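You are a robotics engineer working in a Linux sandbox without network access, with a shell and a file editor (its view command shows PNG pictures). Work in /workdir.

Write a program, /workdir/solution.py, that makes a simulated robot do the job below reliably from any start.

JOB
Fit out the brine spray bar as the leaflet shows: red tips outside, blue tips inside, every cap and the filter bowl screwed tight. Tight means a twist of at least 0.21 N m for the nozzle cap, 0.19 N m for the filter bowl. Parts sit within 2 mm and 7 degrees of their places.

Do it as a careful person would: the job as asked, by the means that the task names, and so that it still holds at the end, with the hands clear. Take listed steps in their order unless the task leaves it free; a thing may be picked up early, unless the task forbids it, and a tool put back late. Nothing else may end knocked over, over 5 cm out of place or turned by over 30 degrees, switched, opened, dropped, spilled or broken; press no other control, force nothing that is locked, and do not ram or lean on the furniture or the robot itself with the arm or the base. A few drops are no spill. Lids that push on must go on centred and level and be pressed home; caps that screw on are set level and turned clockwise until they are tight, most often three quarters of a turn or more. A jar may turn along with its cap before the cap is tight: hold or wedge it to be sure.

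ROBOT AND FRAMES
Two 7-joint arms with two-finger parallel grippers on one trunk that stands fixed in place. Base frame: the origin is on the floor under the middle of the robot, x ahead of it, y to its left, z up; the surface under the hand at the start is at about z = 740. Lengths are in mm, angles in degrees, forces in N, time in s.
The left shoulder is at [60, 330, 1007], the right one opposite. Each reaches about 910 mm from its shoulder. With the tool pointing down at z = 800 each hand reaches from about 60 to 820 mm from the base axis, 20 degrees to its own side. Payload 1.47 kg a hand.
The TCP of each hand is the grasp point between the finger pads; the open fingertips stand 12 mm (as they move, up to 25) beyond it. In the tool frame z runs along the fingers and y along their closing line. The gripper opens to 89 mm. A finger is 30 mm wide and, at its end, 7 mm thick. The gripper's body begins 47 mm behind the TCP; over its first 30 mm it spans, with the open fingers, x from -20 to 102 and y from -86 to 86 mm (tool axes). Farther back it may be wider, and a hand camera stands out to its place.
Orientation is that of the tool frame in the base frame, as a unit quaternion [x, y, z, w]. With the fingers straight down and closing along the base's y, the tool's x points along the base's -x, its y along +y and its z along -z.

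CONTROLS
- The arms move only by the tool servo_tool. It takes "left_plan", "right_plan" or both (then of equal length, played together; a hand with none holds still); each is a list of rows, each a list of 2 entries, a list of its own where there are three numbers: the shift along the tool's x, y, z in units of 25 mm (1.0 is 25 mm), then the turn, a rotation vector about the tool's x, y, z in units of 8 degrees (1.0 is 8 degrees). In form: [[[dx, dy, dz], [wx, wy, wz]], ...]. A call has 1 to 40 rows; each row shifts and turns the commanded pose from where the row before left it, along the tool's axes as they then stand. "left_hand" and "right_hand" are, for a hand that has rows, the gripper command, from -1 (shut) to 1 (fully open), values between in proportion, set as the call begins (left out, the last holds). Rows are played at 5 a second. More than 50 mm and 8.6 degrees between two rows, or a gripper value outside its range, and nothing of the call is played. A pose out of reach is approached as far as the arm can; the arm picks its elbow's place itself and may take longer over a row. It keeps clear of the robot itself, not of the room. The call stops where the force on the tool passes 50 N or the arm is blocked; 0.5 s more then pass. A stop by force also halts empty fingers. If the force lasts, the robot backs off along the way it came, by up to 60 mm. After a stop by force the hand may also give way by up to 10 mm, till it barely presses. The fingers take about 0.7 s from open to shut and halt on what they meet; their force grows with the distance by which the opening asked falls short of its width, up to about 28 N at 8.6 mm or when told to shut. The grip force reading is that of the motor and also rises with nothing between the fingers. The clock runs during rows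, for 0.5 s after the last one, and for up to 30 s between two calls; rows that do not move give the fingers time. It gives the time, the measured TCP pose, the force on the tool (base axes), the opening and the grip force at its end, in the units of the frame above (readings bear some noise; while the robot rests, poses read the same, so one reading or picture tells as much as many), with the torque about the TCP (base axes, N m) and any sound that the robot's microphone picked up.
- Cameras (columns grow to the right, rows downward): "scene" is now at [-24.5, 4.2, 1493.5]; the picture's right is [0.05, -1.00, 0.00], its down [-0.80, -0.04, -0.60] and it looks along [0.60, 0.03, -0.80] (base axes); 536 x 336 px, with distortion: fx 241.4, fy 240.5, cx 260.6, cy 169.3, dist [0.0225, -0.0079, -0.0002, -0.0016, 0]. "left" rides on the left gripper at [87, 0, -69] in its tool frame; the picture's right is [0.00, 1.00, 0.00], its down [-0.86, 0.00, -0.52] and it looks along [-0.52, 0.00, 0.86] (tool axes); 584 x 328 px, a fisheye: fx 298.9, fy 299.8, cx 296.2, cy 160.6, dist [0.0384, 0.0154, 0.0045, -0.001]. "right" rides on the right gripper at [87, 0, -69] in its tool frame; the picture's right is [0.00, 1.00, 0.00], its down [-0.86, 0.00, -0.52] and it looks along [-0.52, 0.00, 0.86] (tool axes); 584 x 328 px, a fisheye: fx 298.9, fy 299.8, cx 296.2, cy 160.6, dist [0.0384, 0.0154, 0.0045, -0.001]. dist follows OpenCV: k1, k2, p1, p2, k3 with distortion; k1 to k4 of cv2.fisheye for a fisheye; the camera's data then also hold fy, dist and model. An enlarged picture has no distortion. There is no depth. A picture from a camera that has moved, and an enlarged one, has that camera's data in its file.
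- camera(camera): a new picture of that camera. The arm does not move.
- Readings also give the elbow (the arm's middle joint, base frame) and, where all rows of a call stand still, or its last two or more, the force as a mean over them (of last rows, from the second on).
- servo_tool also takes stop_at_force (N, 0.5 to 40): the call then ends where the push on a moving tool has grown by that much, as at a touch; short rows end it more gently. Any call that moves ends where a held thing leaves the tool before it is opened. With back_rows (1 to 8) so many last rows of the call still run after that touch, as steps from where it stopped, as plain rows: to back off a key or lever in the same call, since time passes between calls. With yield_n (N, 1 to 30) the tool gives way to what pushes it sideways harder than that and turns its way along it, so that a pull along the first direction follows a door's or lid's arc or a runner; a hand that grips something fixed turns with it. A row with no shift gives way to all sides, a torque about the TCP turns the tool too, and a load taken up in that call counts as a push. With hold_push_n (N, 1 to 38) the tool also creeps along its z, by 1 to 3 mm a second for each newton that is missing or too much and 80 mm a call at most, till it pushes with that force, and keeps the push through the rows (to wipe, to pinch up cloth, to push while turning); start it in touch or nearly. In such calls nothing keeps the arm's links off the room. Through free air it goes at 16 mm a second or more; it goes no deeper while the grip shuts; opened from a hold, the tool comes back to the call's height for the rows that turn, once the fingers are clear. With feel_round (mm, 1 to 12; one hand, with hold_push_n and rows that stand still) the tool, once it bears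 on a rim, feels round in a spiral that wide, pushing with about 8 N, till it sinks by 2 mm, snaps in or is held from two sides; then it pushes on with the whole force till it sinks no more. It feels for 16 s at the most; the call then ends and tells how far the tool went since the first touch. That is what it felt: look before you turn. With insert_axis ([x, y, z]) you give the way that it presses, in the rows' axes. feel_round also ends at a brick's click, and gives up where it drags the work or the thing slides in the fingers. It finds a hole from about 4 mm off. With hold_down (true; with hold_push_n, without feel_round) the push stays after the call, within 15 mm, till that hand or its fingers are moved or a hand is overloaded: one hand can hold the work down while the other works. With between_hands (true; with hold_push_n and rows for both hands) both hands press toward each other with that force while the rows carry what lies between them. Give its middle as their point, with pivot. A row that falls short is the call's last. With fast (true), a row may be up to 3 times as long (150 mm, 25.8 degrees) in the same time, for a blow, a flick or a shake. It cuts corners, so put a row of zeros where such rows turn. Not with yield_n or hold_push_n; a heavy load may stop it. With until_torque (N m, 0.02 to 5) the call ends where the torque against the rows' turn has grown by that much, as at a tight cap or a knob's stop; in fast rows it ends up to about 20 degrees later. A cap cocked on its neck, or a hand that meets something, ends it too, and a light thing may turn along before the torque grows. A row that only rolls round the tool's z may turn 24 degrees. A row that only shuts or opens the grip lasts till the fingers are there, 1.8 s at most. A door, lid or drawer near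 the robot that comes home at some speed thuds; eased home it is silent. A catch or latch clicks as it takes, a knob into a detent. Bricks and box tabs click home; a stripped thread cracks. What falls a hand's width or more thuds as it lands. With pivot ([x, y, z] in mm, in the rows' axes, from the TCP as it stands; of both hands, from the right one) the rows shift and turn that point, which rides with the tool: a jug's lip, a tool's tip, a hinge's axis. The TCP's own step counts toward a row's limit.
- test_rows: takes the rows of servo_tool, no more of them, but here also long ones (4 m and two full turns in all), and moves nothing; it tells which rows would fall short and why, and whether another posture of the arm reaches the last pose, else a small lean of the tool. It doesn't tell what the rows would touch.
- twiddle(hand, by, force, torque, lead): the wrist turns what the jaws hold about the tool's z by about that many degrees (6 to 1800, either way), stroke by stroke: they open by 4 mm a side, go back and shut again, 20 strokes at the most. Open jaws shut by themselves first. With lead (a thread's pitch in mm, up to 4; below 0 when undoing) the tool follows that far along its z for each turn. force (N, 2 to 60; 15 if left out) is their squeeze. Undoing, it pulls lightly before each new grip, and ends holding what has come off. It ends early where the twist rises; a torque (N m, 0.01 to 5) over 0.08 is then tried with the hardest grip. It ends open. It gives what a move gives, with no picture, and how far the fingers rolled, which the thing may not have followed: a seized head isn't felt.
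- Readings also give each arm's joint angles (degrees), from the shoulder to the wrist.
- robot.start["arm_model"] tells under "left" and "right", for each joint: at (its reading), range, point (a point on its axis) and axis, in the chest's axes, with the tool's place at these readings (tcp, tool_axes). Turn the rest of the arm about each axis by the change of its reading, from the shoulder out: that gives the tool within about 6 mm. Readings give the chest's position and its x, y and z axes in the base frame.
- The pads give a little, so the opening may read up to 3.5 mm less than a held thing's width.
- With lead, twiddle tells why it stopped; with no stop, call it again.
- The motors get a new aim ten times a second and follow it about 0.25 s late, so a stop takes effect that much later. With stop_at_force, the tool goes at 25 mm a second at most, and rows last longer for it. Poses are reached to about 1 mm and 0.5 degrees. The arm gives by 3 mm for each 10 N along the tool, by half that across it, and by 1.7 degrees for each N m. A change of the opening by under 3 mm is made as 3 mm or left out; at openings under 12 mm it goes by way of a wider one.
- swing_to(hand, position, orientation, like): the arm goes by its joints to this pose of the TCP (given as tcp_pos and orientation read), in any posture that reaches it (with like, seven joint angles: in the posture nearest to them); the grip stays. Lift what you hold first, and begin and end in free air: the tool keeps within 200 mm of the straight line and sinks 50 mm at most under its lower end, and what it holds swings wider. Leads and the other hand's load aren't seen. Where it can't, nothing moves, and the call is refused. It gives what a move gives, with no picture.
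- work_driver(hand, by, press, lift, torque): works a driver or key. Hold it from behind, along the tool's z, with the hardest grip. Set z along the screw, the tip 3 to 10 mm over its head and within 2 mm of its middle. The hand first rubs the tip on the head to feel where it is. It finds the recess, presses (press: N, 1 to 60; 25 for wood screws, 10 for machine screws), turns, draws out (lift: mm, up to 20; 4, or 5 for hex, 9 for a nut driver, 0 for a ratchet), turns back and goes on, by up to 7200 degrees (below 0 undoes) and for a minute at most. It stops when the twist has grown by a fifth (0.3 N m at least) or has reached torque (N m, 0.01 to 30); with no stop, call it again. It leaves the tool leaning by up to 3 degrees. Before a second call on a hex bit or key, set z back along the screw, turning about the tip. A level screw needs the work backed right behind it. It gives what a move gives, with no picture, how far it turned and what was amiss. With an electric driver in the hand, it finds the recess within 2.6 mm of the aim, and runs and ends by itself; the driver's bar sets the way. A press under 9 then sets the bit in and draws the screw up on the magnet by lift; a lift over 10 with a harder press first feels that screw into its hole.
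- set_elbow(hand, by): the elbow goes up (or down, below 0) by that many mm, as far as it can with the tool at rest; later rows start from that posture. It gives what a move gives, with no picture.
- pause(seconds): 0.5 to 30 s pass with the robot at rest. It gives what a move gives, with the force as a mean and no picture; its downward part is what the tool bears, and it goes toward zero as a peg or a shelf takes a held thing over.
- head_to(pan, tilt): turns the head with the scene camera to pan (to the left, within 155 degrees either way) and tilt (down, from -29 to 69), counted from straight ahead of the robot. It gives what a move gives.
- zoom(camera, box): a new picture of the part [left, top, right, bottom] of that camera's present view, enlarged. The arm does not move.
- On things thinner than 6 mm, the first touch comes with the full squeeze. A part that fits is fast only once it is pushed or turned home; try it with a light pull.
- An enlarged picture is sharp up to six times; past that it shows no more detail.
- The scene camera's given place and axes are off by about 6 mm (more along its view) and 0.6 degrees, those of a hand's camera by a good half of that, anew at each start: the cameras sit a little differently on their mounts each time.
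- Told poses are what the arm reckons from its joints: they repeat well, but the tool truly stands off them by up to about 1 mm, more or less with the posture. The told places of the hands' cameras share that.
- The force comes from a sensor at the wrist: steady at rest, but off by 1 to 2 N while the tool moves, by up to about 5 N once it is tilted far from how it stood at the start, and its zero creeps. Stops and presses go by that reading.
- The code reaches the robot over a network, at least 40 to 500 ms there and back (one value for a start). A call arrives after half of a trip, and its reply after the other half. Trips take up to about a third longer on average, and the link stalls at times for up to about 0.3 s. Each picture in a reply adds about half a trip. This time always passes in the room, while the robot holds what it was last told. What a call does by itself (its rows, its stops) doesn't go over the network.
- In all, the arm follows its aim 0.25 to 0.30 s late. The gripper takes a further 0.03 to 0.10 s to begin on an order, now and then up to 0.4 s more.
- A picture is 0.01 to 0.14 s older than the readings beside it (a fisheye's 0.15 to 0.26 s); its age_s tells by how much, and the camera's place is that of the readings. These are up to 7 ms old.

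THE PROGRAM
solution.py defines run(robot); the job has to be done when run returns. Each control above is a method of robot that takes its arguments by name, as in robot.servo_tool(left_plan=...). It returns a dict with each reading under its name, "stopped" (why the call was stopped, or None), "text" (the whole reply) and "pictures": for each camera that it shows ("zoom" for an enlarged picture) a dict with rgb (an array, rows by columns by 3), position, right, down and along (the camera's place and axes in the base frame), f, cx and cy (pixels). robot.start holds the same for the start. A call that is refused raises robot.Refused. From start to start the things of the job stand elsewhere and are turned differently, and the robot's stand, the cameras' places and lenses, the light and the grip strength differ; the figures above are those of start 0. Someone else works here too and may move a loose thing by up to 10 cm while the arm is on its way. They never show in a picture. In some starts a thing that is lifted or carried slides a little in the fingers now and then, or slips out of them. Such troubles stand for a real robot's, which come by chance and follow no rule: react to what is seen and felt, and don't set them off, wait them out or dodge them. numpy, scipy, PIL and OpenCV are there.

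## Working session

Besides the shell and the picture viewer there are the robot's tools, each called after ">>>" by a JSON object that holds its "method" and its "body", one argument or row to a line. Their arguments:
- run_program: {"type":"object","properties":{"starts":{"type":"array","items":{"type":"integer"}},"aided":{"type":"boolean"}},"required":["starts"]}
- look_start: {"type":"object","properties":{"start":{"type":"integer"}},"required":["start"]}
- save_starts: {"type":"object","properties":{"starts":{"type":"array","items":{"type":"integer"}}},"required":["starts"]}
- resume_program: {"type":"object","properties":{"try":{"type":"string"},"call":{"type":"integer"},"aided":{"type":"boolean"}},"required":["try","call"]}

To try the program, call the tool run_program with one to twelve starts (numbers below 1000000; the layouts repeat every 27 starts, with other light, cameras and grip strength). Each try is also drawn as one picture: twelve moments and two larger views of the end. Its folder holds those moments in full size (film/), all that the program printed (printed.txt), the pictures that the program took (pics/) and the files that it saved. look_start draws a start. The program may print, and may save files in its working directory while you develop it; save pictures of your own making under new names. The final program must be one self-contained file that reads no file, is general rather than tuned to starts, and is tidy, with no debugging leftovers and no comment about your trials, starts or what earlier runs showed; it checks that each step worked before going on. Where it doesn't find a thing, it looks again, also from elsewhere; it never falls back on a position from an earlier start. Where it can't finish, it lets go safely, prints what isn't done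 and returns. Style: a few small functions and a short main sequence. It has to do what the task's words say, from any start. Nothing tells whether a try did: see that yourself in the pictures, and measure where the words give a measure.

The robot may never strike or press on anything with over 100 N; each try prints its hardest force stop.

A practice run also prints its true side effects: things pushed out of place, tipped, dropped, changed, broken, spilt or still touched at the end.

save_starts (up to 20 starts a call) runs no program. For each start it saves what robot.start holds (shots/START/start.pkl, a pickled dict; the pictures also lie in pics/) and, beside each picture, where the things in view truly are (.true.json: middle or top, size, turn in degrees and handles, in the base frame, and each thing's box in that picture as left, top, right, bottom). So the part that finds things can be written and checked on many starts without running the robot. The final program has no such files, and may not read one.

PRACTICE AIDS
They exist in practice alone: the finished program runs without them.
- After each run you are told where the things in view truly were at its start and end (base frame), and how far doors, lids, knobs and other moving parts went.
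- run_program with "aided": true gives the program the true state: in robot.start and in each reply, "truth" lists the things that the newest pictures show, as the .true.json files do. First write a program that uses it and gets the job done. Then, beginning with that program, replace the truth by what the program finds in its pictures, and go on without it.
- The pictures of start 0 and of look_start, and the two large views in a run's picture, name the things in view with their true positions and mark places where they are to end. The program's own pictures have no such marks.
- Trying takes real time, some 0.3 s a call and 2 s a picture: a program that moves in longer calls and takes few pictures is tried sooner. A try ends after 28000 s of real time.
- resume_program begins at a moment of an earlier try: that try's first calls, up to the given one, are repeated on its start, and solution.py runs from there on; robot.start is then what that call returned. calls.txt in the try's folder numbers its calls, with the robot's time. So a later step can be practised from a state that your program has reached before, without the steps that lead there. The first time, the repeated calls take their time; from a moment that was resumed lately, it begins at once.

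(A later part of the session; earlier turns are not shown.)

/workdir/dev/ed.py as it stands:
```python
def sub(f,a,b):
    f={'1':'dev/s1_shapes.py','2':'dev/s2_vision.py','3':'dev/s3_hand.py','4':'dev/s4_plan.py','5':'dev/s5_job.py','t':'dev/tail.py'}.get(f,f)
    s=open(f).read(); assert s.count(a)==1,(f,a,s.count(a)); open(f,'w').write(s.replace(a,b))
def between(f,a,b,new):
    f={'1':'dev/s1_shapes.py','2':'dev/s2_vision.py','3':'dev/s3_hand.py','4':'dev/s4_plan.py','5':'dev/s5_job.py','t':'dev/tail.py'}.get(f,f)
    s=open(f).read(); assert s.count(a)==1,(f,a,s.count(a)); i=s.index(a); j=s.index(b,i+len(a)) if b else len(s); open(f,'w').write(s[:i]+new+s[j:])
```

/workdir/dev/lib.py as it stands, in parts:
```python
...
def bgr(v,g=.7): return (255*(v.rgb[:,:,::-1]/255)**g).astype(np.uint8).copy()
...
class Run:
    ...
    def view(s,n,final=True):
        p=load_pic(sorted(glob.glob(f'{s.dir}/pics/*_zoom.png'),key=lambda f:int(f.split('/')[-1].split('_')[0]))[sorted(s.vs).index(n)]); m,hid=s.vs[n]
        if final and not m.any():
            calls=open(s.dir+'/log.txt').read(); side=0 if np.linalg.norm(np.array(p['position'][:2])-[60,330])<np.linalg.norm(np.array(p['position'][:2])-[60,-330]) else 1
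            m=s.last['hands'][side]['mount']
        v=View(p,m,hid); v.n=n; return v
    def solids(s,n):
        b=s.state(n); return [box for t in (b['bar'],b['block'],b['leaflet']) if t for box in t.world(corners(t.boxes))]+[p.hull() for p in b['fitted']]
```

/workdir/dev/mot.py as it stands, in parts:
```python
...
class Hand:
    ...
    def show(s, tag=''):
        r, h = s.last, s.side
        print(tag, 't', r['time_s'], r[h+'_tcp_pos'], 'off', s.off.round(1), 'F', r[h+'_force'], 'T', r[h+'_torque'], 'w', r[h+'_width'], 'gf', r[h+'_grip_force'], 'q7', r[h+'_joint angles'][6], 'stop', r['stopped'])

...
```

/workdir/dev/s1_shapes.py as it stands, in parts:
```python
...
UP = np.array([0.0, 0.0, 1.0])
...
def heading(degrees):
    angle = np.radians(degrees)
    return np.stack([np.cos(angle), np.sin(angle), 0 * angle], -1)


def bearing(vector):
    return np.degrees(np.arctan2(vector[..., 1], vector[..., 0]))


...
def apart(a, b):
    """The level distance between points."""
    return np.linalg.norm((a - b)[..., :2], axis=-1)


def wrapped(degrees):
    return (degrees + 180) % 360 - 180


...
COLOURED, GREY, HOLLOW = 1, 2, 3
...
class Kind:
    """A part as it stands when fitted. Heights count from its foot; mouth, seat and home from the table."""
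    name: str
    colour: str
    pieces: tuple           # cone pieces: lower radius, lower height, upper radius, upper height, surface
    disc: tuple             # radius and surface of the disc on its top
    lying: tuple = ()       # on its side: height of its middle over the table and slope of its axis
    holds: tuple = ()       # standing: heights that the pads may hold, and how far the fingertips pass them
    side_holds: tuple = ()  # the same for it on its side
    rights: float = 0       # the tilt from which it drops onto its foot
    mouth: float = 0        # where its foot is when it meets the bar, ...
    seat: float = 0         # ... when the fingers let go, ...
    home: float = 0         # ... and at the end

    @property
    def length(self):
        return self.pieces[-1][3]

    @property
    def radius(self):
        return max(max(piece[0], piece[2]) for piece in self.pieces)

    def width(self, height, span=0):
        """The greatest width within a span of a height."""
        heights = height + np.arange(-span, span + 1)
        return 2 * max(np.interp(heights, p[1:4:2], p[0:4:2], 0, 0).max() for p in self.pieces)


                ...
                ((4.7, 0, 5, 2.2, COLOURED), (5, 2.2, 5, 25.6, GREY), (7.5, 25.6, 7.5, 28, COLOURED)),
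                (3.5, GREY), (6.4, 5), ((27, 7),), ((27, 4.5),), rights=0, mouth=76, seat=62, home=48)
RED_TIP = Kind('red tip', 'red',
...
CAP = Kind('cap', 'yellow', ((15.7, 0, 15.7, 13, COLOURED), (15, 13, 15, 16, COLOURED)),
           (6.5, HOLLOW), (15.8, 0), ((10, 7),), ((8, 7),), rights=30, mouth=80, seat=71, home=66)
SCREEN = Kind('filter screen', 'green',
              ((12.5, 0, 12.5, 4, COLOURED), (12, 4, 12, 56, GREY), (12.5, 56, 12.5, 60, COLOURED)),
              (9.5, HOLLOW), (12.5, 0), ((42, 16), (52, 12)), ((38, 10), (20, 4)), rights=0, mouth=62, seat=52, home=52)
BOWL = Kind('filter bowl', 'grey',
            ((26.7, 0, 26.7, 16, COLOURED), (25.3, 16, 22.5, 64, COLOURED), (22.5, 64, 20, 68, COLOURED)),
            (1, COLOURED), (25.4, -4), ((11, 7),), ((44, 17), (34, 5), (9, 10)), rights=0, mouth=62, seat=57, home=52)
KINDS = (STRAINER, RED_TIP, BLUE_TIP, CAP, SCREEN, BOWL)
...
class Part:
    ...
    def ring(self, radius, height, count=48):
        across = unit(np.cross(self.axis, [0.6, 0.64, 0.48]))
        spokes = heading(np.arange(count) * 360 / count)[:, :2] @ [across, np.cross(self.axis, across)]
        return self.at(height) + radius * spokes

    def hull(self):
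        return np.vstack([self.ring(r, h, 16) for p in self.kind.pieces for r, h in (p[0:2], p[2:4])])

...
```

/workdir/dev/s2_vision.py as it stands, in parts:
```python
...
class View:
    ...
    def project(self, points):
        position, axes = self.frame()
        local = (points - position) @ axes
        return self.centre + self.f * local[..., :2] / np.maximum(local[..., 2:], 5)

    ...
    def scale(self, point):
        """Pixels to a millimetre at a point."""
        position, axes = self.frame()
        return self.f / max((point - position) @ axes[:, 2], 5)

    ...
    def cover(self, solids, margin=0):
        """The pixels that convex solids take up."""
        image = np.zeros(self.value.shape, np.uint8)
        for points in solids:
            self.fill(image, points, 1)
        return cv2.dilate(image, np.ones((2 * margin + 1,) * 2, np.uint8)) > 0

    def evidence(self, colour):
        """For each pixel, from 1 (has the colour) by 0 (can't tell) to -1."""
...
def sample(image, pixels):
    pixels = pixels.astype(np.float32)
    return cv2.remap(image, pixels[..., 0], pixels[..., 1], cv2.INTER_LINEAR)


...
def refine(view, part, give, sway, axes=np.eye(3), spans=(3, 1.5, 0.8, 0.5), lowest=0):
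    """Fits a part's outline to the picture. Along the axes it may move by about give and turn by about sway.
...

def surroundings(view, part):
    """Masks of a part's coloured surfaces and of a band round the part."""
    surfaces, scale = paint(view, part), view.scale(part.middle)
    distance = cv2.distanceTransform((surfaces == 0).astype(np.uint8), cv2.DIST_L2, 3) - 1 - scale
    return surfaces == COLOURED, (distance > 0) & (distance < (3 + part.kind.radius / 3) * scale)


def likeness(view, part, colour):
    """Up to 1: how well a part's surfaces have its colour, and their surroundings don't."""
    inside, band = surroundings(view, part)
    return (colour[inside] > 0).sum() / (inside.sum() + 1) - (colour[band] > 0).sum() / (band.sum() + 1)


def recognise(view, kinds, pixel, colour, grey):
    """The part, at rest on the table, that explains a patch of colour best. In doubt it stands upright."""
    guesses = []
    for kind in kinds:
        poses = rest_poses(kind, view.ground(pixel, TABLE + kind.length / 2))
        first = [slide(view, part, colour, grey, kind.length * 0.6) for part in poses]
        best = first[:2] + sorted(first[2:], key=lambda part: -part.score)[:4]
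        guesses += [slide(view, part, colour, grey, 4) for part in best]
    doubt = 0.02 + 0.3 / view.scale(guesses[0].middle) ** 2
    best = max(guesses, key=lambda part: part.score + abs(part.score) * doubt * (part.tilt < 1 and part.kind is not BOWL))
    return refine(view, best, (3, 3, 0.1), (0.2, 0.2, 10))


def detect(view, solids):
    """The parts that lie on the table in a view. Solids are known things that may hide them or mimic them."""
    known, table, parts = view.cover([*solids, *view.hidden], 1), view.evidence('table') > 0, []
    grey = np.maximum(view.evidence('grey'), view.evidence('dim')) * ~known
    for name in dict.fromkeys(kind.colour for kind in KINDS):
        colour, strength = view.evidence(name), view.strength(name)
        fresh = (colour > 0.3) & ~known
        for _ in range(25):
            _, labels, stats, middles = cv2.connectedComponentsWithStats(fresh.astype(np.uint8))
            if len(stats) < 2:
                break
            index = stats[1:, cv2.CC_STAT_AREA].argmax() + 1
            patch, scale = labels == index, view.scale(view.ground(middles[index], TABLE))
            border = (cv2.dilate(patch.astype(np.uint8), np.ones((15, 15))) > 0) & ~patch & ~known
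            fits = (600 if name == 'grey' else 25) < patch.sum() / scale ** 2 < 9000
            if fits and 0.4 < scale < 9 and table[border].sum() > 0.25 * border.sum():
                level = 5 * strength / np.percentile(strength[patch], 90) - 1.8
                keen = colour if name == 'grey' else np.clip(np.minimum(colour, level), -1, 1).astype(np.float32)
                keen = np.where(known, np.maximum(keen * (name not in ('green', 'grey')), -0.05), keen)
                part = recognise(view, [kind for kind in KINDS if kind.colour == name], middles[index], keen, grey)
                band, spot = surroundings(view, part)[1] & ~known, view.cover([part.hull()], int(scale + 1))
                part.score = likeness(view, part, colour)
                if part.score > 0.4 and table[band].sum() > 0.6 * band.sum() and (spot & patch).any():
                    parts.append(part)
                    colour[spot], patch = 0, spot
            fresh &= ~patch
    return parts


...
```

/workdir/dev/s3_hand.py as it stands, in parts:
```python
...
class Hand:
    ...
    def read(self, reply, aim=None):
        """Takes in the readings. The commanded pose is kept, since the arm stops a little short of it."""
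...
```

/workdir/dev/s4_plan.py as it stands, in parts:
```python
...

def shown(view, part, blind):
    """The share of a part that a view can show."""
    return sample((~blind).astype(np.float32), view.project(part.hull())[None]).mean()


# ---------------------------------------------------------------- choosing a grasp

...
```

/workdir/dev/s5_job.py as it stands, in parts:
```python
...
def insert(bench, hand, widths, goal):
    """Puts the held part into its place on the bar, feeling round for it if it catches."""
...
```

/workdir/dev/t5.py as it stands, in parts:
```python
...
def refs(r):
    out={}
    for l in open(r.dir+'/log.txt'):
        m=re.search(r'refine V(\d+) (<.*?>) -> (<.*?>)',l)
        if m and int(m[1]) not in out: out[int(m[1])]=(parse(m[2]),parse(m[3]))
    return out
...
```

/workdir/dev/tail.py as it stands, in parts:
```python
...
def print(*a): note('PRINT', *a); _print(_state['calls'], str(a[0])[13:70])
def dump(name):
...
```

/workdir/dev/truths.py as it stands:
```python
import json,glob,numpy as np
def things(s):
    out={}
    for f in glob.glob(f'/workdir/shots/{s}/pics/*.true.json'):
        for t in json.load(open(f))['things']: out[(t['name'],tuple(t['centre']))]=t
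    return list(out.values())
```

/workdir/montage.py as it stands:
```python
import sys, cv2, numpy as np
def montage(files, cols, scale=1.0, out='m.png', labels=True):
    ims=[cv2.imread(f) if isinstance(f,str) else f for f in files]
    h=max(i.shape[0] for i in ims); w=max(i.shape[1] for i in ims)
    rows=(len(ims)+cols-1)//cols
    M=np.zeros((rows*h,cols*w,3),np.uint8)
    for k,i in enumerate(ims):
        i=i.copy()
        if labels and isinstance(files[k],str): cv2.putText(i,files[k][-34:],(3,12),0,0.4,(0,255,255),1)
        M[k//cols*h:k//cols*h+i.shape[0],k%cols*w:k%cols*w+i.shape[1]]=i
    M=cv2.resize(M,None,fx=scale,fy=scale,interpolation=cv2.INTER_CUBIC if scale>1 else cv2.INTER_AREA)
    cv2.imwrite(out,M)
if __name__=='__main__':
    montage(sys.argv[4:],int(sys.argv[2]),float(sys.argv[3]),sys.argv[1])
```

View /workdir/v/a.png

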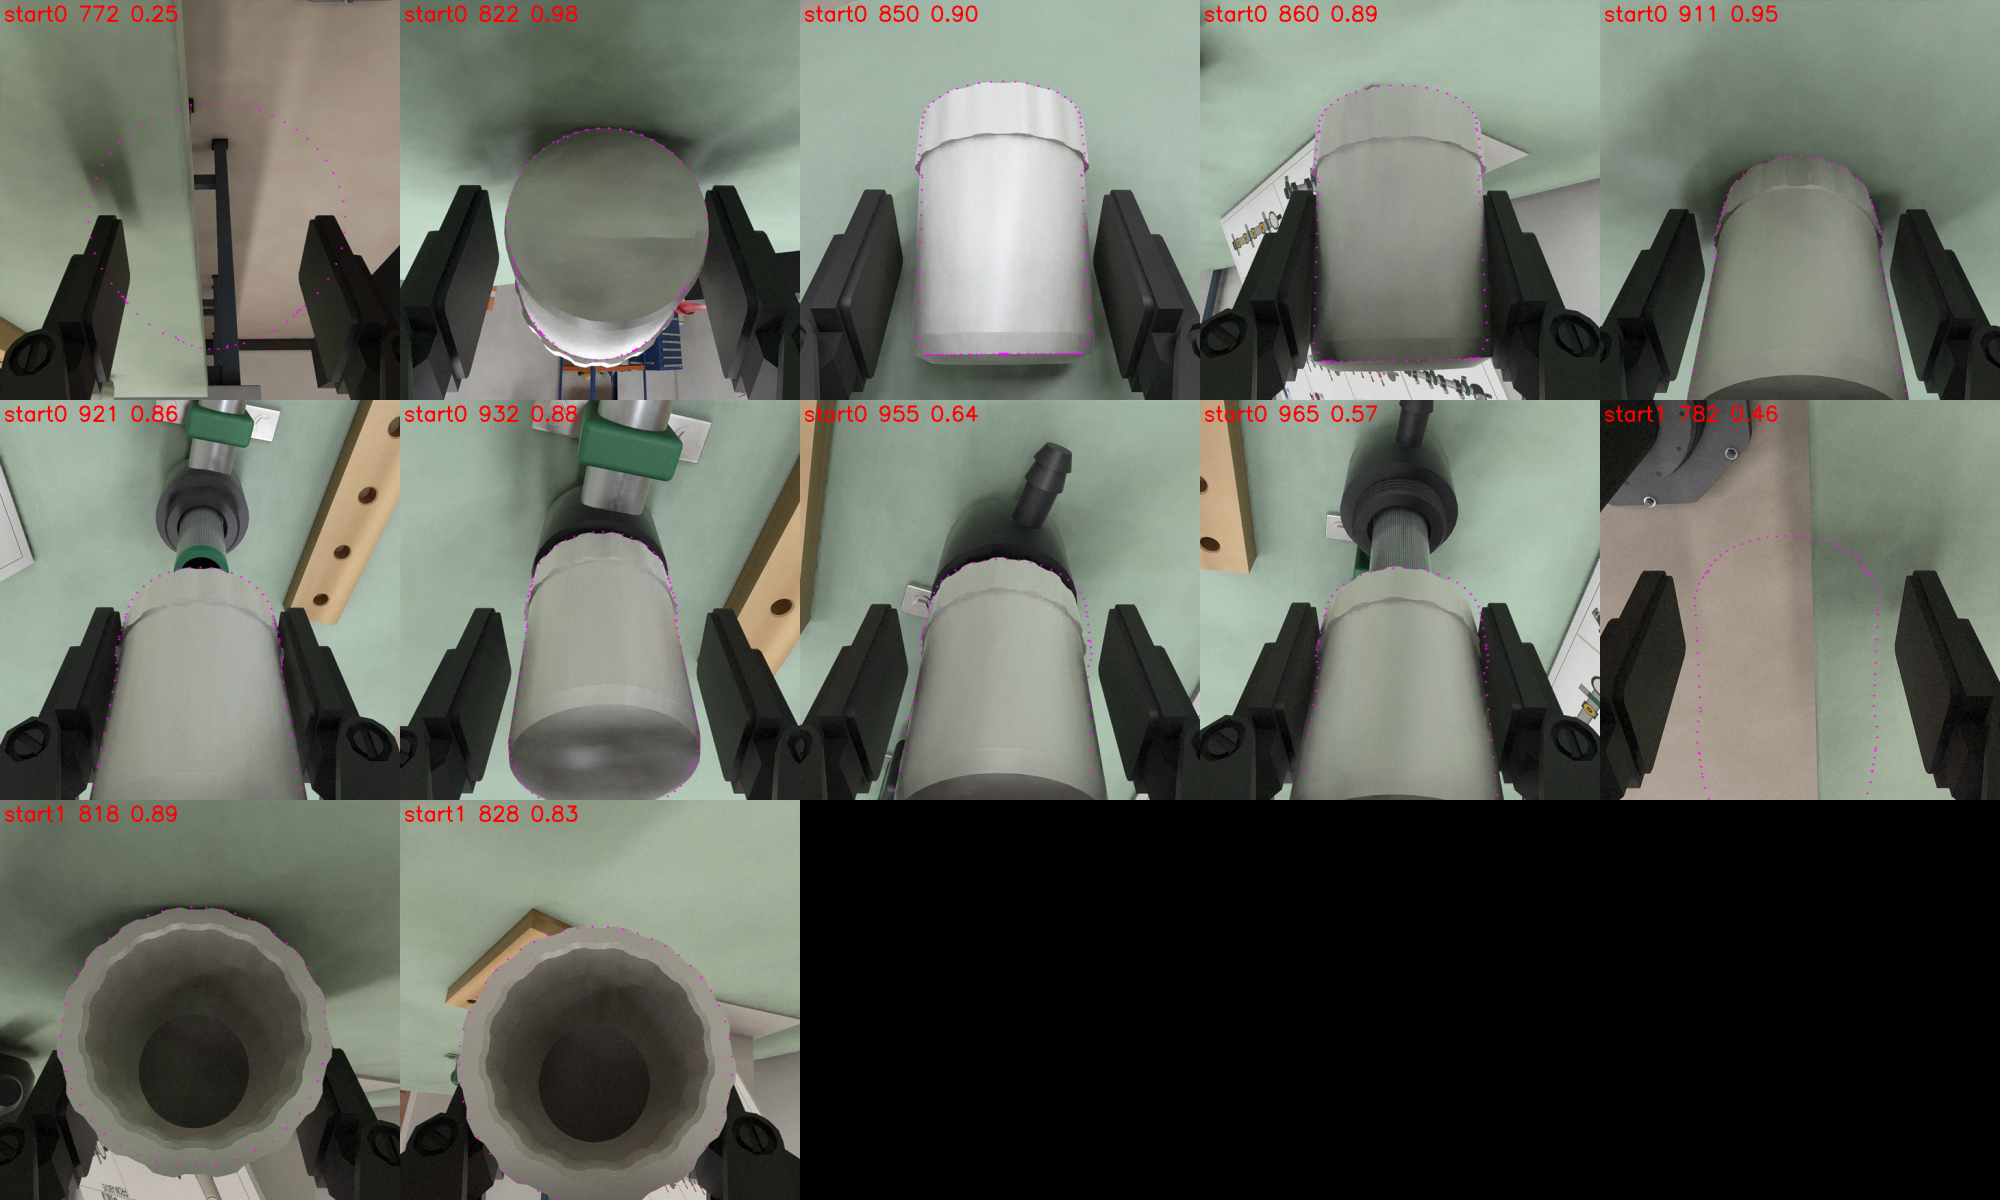

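```bash
cd /workdir && cat > /tmp/a.py <<'E'
exec(open('dev/lib.py').read())
import sys; sys.path.insert(0,'dev')
from t5 import refs, rings
from truths import things
print([t for t in things(0) if 'bowl' in t['name']])
r=Run('019_start0'); R=refs(r); ims=[]
for n,give,sway in ((850,(2,2,.05),(.2,.2,5)),(911,(2,2,.05),(.2,.2,5)),(932,(.2,.2,3),(1,1,1))):
    v=r.view(n); p=R[n][0]; f=refine(v,p,give,sway,spans=(4,2,1,.5)); print(n,f.middle-p.middle,f.tilt,f.score)
    im=cv2.resize(bgr(v,.8),None,fx=1.15,fy=1.15,interpolation=cv2.INTER_CUBIC)
    for rr,h in {q[i:i+2] for q in BOWL.pieces for i in (0,2)}:
        for u in (v.project(f.ring(rr,h,60))+.5)*1.15-.5: cv2.circle(im,tuple(np.rint(u*16).astype(int)),16,(255,0,255),-1,cv2.LINE_AA,4)
    ims.append(im)
cv2.imwrite('v/a.png',np.hstack(ims))
E
rm -f v/a.png; python3 /tmp/a.py
```

```text
[{'name': 'filter bowl', 'centre': [486.0, 343.0, 765.0], 'size': [54.0, 54.0, 68.0], 'yaw': -37.0, 'tilt': 94, 'foot_top_z': [736.0, 795.0], 'box': [398, 93, 466, 161]}]
850 [-0.23  0.64  0.  ] 94.01391099554644 0.8494623655913979
911 [ 0.21 -0.03  0.  ] 0.01483453639742214 0.875
932 [-0.24 -0.01  3.73] 0.7776110744710517 0.6705882352941176
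```

View /workdir/v/a.png

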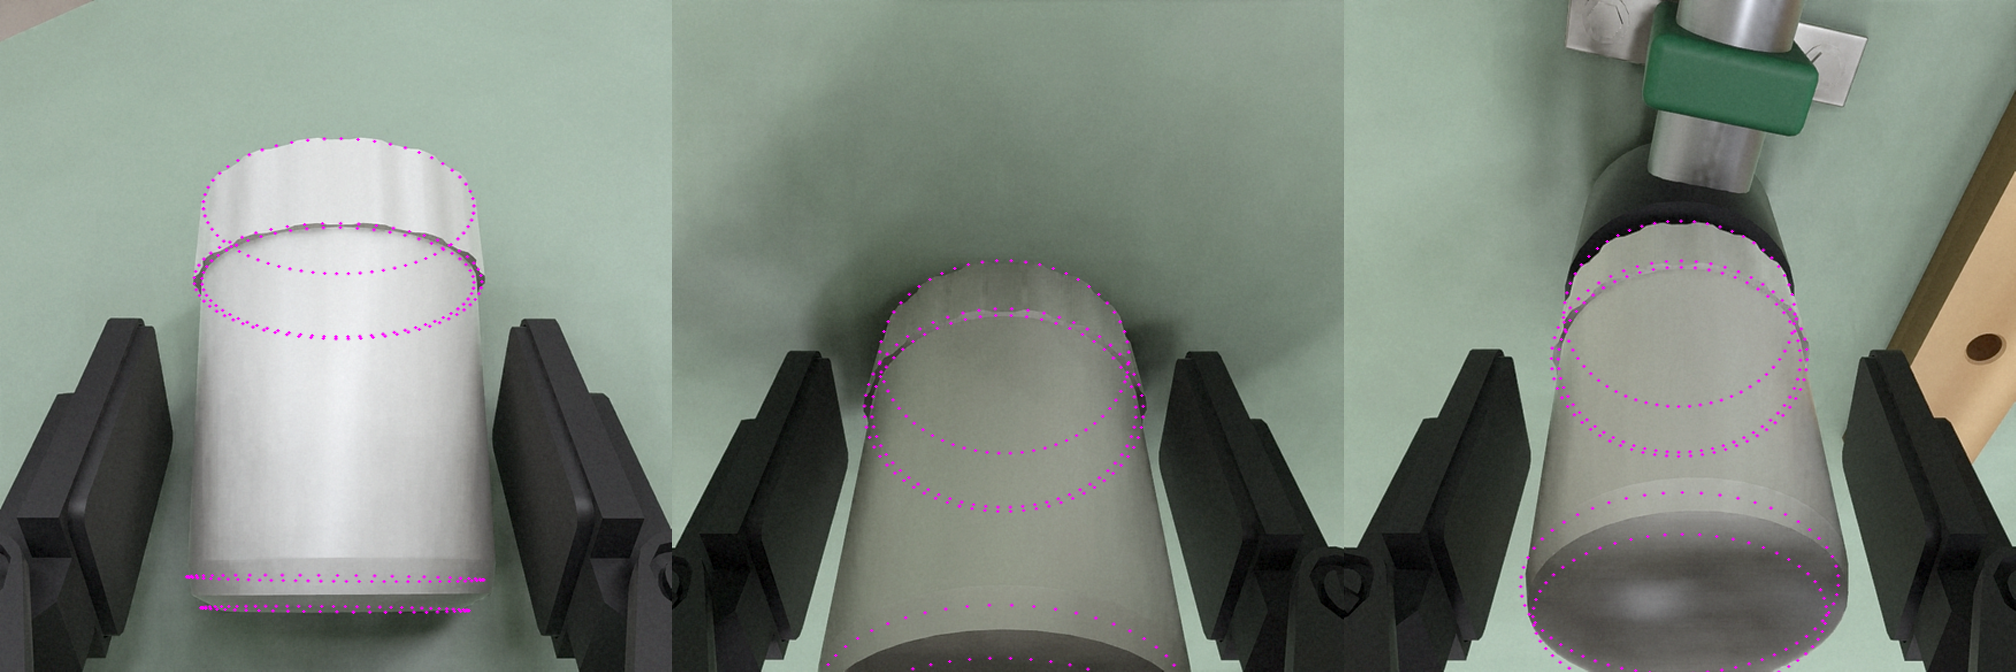

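```bash
cd /workdir && python3 - <<'E'
import sys; sys.path.insert(0,'dev')
from ed import *
sub('1','(25.3, 16, 22.5, 64, COLOURED), (22.5, 64, 20, 68, COLOURED)','(25.3, 16, 22.3, 66, COLOURED), (22.3, 66, 18, 68, COLOURED)')
E
python3 /tmp/a.py | tail -3
cat > /tmp/b.py <<'E'
exec(open('dev/lib.py').read())
import sys,re; sys.path.insert(0,'dev')
from truths import things
from multiprocessing import Pool
KINDS=(BOWL,)
def job(name):
    r=Run(name); T=[t for t in things(r.start) if 'bowl' in t['name']]; out=[]
    if not T: return out
    T=T[0]
    for n in [int(x) for x in re.findall(r'detect V(\d+)',open(r.dir+'/log.txt').read()) if int(x)<760]:
        if n in [o[1] for o in out]: continue
        try: v=r.view(n)
        except Exception: continue
        sol=r.solids(n); known=v.cover([*sol,*v.hidden],1); table=v.evidence('table')>0
        truth=Part(BOWL,np.array(T['centre']),heading(T['yaw'])*.9976-UP*.07); vis=shown(v,truth,known)
        ps=detect(v,sol)
        for p in ps:
            band=surroundings(v,p)[1]; e=refine(v,p,(3,3,.1),(.2,.2,10))
            out.append((name[-11:],n,round(apart(p.middle,truth.middle)),round(wrapped(bearing(p.axis)-T['yaw'])),round(p.tilt),f'like{p.score:.2f} edge{e.score:.2f} table{table[band&~known].mean():.2f} vis{shown(v,p,known):.2f} sc{v.scale(p.middle):.1f}'))
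        if vis>.8 and not any(apart(p.middle,truth.middle)<30 for p in ps): out.append((name[-11:],n,-1,0,0,f'MISS vis{vis:.2f} sc{v.scale(truth.middle):.1f}'))
    return out
names=[d.split('/')[-1] for d in sorted(glob.glob('runs/01[4-9]*'))]
with Pool(8) as p: res=sum(p.map(job,names),[])
pickle.dump(res,open('/tmp/bowls.pkl','wb'))
good=[x for x in res if 0<=x[2]<5 and abs(x[3])<8]
print(len(res),len(good)); 
for x in res:
    if x not in good: print(*x)
print('GOOD lowest edge'); 
for x in sorted(good,key=lambda x:x[5].split()[1])[:12]: print(*x)
E
nproc; time python3 /tmp/b.py
```

```text
850 [-0.08  0.65  0.  ] 94.0059876645043 0.95
911 [ 0.23 -0.1   0.  ] 0.012954463455245428 0.9047619047619048
932 [-0.22 -0.02  4.21] 0.65009770233343 0.691358024691358
2multiprocessing.pool.RemoteTraceback: 
"""
Traceback (most recent call last):
  File "/tmp/b.py", line 7, in job
    r=Run(name); T=[t for t in things(r.start) if 'bowl' in t['name']]; out=[]
  File "<string>", line 33, in __init__
FileNotFoundError: [Errno 2] No such file or directory: '/workdir/runs/014_start16/state.pkl'
"""

The above exception was the direct cause of the following exception:

Traceback (most recent call last):
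  File "/tmp/b.py", line 23, in <module>
    with Pool(8) as p: res=sum(p.map(job,names),[])
                               ~~~~~^^^^^^^^^^^
FileNotFoundError: [Errno 2] No such file or directory: '/workdir/runs/014_start16/state.pkl'

real	0m13.580s
user	0m25.838s
sys	0m0.567s
```

```bash
cd /workdir && sed -i "s#names=\[d.split('/')\[-1\] for d in sorted(glob.glob('runs/01\[4-9\]\*'))\]#names=[d.split('/')[-2] for d in sorted(glob.glob('runs/01[4-9]*/state.pkl'))]#; s/Pool(8)/Pool(2)/" /tmp/b.py && time python3 /tmp/b.py
```

```text
64 17
015_start0 23 7 0 94 like0.98 edge0.94 table1.00 vis1.00 sc0.9
015_start0 34 757 -53 94 like0.61 edge0.47 table1.00 vis0.21 sc0.7
015_start12 26 5 -2 94 like0.81 edge0.88 table0.95 vis1.00 sc0.7
016_start0 34 761 -54 94 like0.59 edge0.47 table0.99 vis0.27 sc0.7
016_start5 30 7 -2 94 like0.79 edge0.91 table0.93 vis0.83 sc0.6
016_start5 131 46 -66 94 like0.48 edge0.69 table0.87 vis0.46 sc1.6
016_start5 210 16 -9 94 like0.81 edge0.43 table0.89 vis0.40 sc2.0
016_start5 214 18 -6 94 like0.80 edge0.57 table0.94 vis0.38 sc1.9
016_start5 304 319 -37 94 like0.76 edge0.23 table0.67 vis0.58 sc1.6
016_start5 304 20 -82 94 like0.87 edge0.82 table0.93 vis0.24 sc3.4
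016_start5 304 333 -40 94 like0.80 edge0.28 table0.68 vis0.48 sc1.6
016_start5 326 329 144 94 like0.51 edge0.40 table1.00 vis0.17 sc1.8
016_start5 326 496 144 94 like0.44 edge0.78 table1.00 vis0.30 sc1.8
018_start0 34 760 -54 94 like0.59 edge0.45 table0.99 vis0.22 sc0.7
018_start5 30 6 -2 94 like0.81 edge0.86 table0.91 vis0.86 sc0.6
018_start5 33 530 142 94 like0.59 edge0.41 table1.00 vis0.10 sc0.7
018_start5 168 15 -175 94 like0.84 edge0.62 table0.99 vis0.73 sc2.0
018_start5 192 646 -39 94 like0.43 edge0.64 table0.82 vis0.47 sc1.8
018_start5 478 324 144 94 like0.66 edge0.46 table0.63 vis0.70 sc2.2
018_start5 611 568 144 94 like0.73 edge0.20 table0.74 vis0.34 sc1.6
018_start5 611 622 -37 94 like0.94 edge0.14 table0.83 vis0.38 sc1.6
019_start0 34 766 -54 94 like0.58 edge0.49 table0.98 vis0.35 sc0.7
019_start0 304 6 91 0 like0.86 edge0.84 table0.98 vis1.00 sc0.8
019_start0 307 26 170 94 like0.78 edge0.67 table0.98 vis1.00 sc0.7
019_start0 319 353 126 94 like0.52 edge0.74 table0.89 vis0.39 sc1.9
019_start0 351 450 125 94 like0.64 edge0.64 table0.85 vis0.43 sc2.1
019_start0 351 263 -51 94 like0.55 edge0.82 table0.87 vis0.41 sc1.9
019_start0 416 13 -2 94 like0.94 edge0.47 table0.95 vis0.50 sc2.5
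019_start0 613 627 124 94 like0.53 edge0.55 table0.64 vis0.74 sc2.9
019_start1 30 22 1 94 like0.60 edge0.58 table0.92 vis0.69 sc0.6
019_start1 177 400 -40 94 like0.76 edge0.81 table0.77 vis0.48 sc3.0
019_start1 243 360 136 94 like0.87 edge0.45 table0.84 vis0.43 sc1.6
019_start1 243 326 136 94 like0.82 edge0.51 table0.75 vis0.22 sc1.5
019_start1 307 395 135 94 like0.89 edge0.55 table0.70 vis0.42 sc1.6
019_start1 398 330 134 94 like0.91 edge0.71 table1.00 vis0.25 sc3.4
019_start1 462 10 -177 94 like0.94 edge0.48 table0.93 vis0.43 sc2.6
019_start1 462 305 -42 94 like0.89 edge0.65 table0.89 vis0.42 sc1.6
019_start1 660 570 136 94 like0.78 edge0.65 table0.71 vis0.69 sc1.7
019_start1 660 625 135 94 like0.45 edge0.44 table0.66 vis0.42 sc1.6
019_start2 235 733 39 94 like0.64 edge0.71 table0.97 vis0.40 sc2.0
019_start2 267 772 -138 94 like0.88 edge0.28 table0.86 vis0.38 sc1.6
019_start2 267 706 -138 94 like0.92 edge0.26 table0.79 vis0.31 sc1.6
019_start5 30 7 -2 94 like0.79 edge0.86 table0.92 vis0.85 sc0.6
019_start5 170 14 -174 94 like0.86 edge0.64 table0.97 vis0.73 sc2.0
019_start5 197 642 -40 94 like0.63 edge0.77 table0.89 vis0.47 sc1.7
019_start5 235 483 145 94 like0.84 edge0.83 table0.77 vis0.28 sc1.9
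019_start5 398 361 -138 0 like0.59 edge0.22 table0.74 vis0.36 sc2.1
GOOD lowest edge
019_start1 145 2 -1 94 like0.74 edge0.81 table0.95 vis0.85 sc2.2
019_start2 364 1 -1 94 like0.95 edge0.81 table1.00 vis0.54 sc2.9
015_start12 20 4 0 94 like0.73 edge0.84 table0.99 vis0.62 sc1.0
019_start1 322 2 -2 94 like0.86 edge0.89 table0.97 vis1.00 sc0.9
015_start12 23 4 0 94 like0.81 edge0.91 table1.00 vis1.00 sc0.8
016_start0 23 2 -2 94 like0.96 edge0.95 table1.00 vis1.00 sc0.9
018_start0 23 3 -2 94 like0.97 edge0.95 table1.00 vis1.00 sc0.9
019_start0 23 3 -2 94 like0.96 edge0.95 table1.00 vis1.00 sc0.9
016_start5 22 2 1 94 like0.88 edge0.96 table0.99 vis1.00 sc0.7
016_start5 25 2 -1 94 like0.98 edge0.96 table0.99 vis1.00 sc1.1
018_start5 22 3 2 94 like0.89 edge0.96 table0.99 vis0.99 sc0.8
018_start5 25 1 -1 94 like0.98 edge0.96 table0.99 vis1.00 sc1.1
real	0m13.703s
user	0m23.791s
sys	0m0.320s
```

```bash
cd /workdir && sed -n '773,779p' runs/019_start0/calls.txt | cut -c1-250; W=250 dev/lg 019_start0 772 777; grep -h "did not get" runs/01[89]*/log.txt | grep PRINT | cut -c1-100; W=170 dev/lg 019_start0 440 520 "detect|refine|choose|look_at|likeness"
```

```text
773 1358.2 s servo_tool
774 1362.2 s servo_tool
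775 1363.2 s servo_tool
776 1368.7 s servo_tool
777 1370.2 s servo_tool
778 1370.2 s zoom
779 1372.8 s servo_tool
 772 1356 refine V772 <filter bowl [320.25, -75.74, 765.4] t94.0 b89 s0.69> -> <filter bowl [317.95, -76.76, 765.4] t94.0 b88 s0.00> 
 772 1356 likeness -> 0.12 
 772 1356 ! take Trouble('the filter bowl is not between the fingers')
 772 1356 PRINT Trying again: the filter bowl is not between the fingers.
 772 1356 > take_stock 
 775 1363 ! take_stock Trouble('the left hand did not get to where it was sent')
 775 1363 PRINT Trying again: the left hand did not get to where it was sent.
 775 1363 > take_stock 
 775   1363   PRINT Trying again: the left hand did not get to where it was sent.
 998   1766   PRINT Trying again: the left hand did not get to where it was sent.
 999   1767   PRINT Trying again: the left hand did not get to where it was sent.
 791   1362   PRINT Trying again: the left hand did not get to where it was sent.
 652   1055   PRINT Trying again: the right hand did not get to where it was sent.
 663   1075   PRINT Trying again: the right hand did not get to where it was sent.
 674   1094   PRINT Trying again: the right hand did not get to where it was sent.
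 685   1113   PRINT Trying again: the right hand did not get to where it was sent.
 696   1132   PRINT Trying again: the right hand did not get to where it was sent.
 707   1151   PRINT Trying again: the right hand did not get to where it was sent.
 718   1170   PRINT Trying again: the right hand did not get to where it was sent.
 729   1189   PRINT Trying again: the right hand did not get to where it was sent.
 740   1208   PRINT Trying again: the right hand did not get to where it was sent.
 751   1227   PRINT Trying again: the right hand did not get to where it was sent.
 762   1246   PRINT Trying again: the right hand did not get to where it was sent.
 773   1266   PRINT Trying again: the right hand did not get to where it was sent.
 784   1285   PRINT Trying again: the right hand did not get to where it was sent.
 440 714 feel [599.8 24.8 836.2 270. -0. -0.3] -> False at [599.9 24.6 838. 269.8 -0.2 -0.1] w32.0 F[-1.3, 0.7, 3.5] Tz-0.01 q[-25.8, 60.0, 134.2] 
 443 717 inspect left cap 95 71 -> None 
 443 717 > screw cap 95
 447 724 feel [599.9 24.9 838.7 280.5 0. 0. ] -> False at [599.9 25.2 837.8 280.2 -0.3 -0.2] w39.5 F[0.1, -0.3, 0.2] Tz0.01 q[-24.4, 59.5, 143.7] 
 450 734 move -> False at [599.4 24.7 836.6 20.3 -0.2 0.2] w32.0 F[-4.0, 0.6, -0.2] Tz0.04 q[-59.2, 75.9, -100.1] 
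 454 753 move -> False at [600. 24.9 836.7 20.5 -0. -0.2] w32.0 F[0.2, -0.8, -2.2] Tz-0.03 q[-60.1, 76.4, -99.5] 
 458 772 move -> False at [599.7 24.9 836.8 20.1 0.1 -0. ] w32.0 F[-3.1, 1.3, 4.4] Tz0.04 q[-60.0, 76.6, -99.9] 
 462 787 stopped: in row 18 (left hand): the torque grew by the amount asked; the com 
 462 787 move -> True at [600.2 24.9 834.3 165.9 0. 0. ] w32.0 F[0.4, -1.4, 0.0] Tz-0.05 q[-41.8, 65.5, 38.5] 
 466 796 move -> False at [600.1 24.5 832.9 131. -0. 0.1] w32.0 F[-0.7, -0.7, -0.2] Tz0.26 q[-46.5, 67.6, 5.8] 
 470 805 move -> False at [600.1 24.5 833.7 131. 0. 0.3] w32.0 F[-0.8, -0.1, -0.3] Tz0.29 q[-46.4, 67.6, 5.6] 
 473 809 <screw -> left 
 474 809 inspect left cap 95 66 -> None 
 474 809 > fit cap 175
 480 814 > take G[left [412.1 195.7 767.7 139.9 0. 0. ] rel161 (43, 31) held[-0. 0. 19.7]]
 481 817 grip 43 -> None w43.2 gf0.0 
 490 828 settle [412.2 195.5 767.7 139.9 0. 0. ] -> None at [411.9 195.4 768.2 140.1 -0.1 0.3] w43.2 F[-0.1, 0.0, 0.1] Tz0.01 q[-47.5, 35.4, 15.4] 
 491 830 grip 0 -> None w32.0 gf28.3 
 493 833 > insert left (43, 31) Goal[[600. -55.5] 175 0.0]
 496 837 examine_load -> None <cap [-0.3, -0.02, 20.1] t179.8 b-15 s0.87>[0.004, -0.001, -1.0] 
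 498 840 feel [600.1 -55.7 855.1 140. -0.1 0.2] -> False at [601. -55.8 854.2 140.1 -0.1 0.2] w32.0 F[-0.1, -0.1, -0.2] Tz0.0 q[-42.6, 73.6, 15.2] 
 502 844 settle [600.1 -55.7 851.1 140. -0.1 0.2] -> None at [601. -55.7 851.4 140.1 -0.1 0.2] w32.0 F[-0.3, -0.2, -0.2] Tz0.0 q[-42.7, 73.3, 15.3] 
 503 846 feel [600.1 -55.7 837.1 140. -0.1 0.2] -> False at [600.3 -55.4 838.6 140.1 -0.1 0.2] w32.0 F[-1.1, 0.6, 2.1] Tz0.01 q[-43.1, 71.8, 15.7] 
 506 849 inspect left cap 175 71 -> None 
 506 849 > screw cap 175
 510 859 feel [600. -55.5 838.7 274.5 0. 0. ] -> False at [600.3 -55.3 837.7 274.1 -0.2 0. ] w40.0 F[-0.3, 0.0, 0.0] Tz0.0 q[-24.8, 66.1, 141.8] 
 513 870 move -> False at [599.9 -55. 836.7 14.3 0.1 -0.1] w32.0 F[-0.3, -1.3, -2.1] Tz0.02 q[-57.4, 78.7, -105.5] 
 517 890 move -> False at [600.2 -55.1 836.8 14.4 0.1 -0.2] w32.0 F[0.1, -0.7, -2.1] Tz0.02 q[-58.4, 79.1, -105.0] 
```

```bash
cd /workdir && python3 - <<'E'
import sys; sys.path.insert(0,'dev')
from ed import *
# shapes
sub('1','''    home: float = 0         # ... and at the end
''','''    home: float = 0         # ... and at the end
    pitch: float = 0        # of its thread
''')
sub('1','mouth=80, seat=71, home=66)','mouth=80, seat=71, home=66, pitch=2)')
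sub('1','''((44, 17), (34, 5), (9, 10)), rights=0, mouth=62, seat=57, home=52)''','''((44, 17), (34, 5), (9, 10)), mouth=66, seat=60.5, home=52, pitch=2.5)''')
sub('1','rights=0, mouth=76','mouth=76'); sub('1','rights=0, mouth=62','mouth=62')
# vision
between('2','''    doubt = 0.02 + 0.3''','''def detect(''','''    if BOWL in kinds:
        fits = [refine(view, part, (6, 6, 0.1), (0.2, 0.2, 15), spans=(8, 4, 2, 1)) for part in guesses]
        return max(fits, key=lambda part: part.score)
    doubt = 0.02 + 0.3 / view.scale(guesses[0].middle) ** 2
    best = max(guesses, key=lambda part: part.score + abs(part.score) * doubt * (part.tilt < 1))
    return refine(view, best, (3, 3, 0.1), (0.2, 0.2, 10))


''')
sub('2','''                part.score = likeness(view, part, colour)
                if part.score > 0.4 and table''','''                edged = part.kind is not BOWL or part.score * shown(view, part, known) > 0.6
                part.score = likeness(view, part, colour)
                if edged and part.score > 0.4 and table''')
between('3','def shown(',None,'')
s=open('dev/s3_hand.py').read().rstrip()+'\n'; open('dev/s3_hand.py','w').write(s)
sub('2','''def surroundings(''','''def shown(view, part, blind):
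    """The share of a part that a view can show."""
    return sample((~blind).astype(np.float32), view.project(part.hull())[None]).mean()


def surroundings(''')
E
time python3 /tmp/b.py
```

```text
26 19
015_start0 23 7 0 94 like0.97 edge0.96 table1.00 vis1.00 sc0.9
015_start12 20 4 -174 94 like0.72 edge0.89 table0.99 vis0.71 sc1.0
015_start12 26 5 -2 94 like0.81 edge0.88 table0.95 vis1.00 sc0.7
016_start5 30 7 -2 94 like0.79 edge0.91 table0.93 vis0.83 sc0.6
018_start5 30 6 -2 94 like0.81 edge0.86 table0.91 vis0.85 sc0.6
019_start1 30 -1 0 0 MISS vis0.82 sc0.6
019_start5 30 7 -2 94 like0.79 edge0.87 table0.92 vis0.85 sc0.6
GOOD lowest edge
018_start5 168 1 0 94 like0.78 edge0.73 table0.99 vis0.84 sc2.0
019_start5 170 1 0 94 like0.82 edge0.74 table0.99 vis0.90 sc2.0
019_start1 145 2 -1 94 like0.74 edge0.80 table0.95 vis0.85 sc2.2
019_start0 307 4 -3 94 like0.75 edge0.86 table1.00 vis1.00 sc0.7
019_start1 322 2 -2 94 like0.86 edge0.90 table0.97 vis1.00 sc0.9
015_start12 23 4 0 94 like0.81 edge0.92 table1.00 vis1.00 sc0.8
018_start0 23 3 -2 94 like0.97 edge0.94 table1.00 vis1.00 sc0.9
016_start0 23 2 -2 94 like0.96 edge0.95 table1.00 vis1.00 sc0.9
019_start0 23 3 -2 94 like0.97 edge0.95 table1.00 vis1.00 sc0.9
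019_start0 304 2 -1 94 like0.84 edge0.95 table1.00 vis1.00 sc0.8
016_start5 25 2 -1 94 like0.98 edge0.96 table0.99 vis1.00 sc1.1
019_start5 22 3 -1 94 like0.87 edge0.96 table0.99 vis0.99 sc0.8Traceback (most recent call last):
  File "<stdin>", line 25, in <module>
  File "/workdir/dev/ed.py", line 6, in between
    s=open(f).read(); assert s.count(a)==1,(f,a,s.count(a)); i=s.index(a); j=s.index(b,i+len(a)) if b else len(s); open(f,'w').write(s[:i]+new+s[j:])
                             ^^^^^^^^^^^^^
AssertionError: ('dev/s3_hand.py', 'def shown(', 0)

real	0m15.705s
user	0m28.202s
sys	0m0.274s
```

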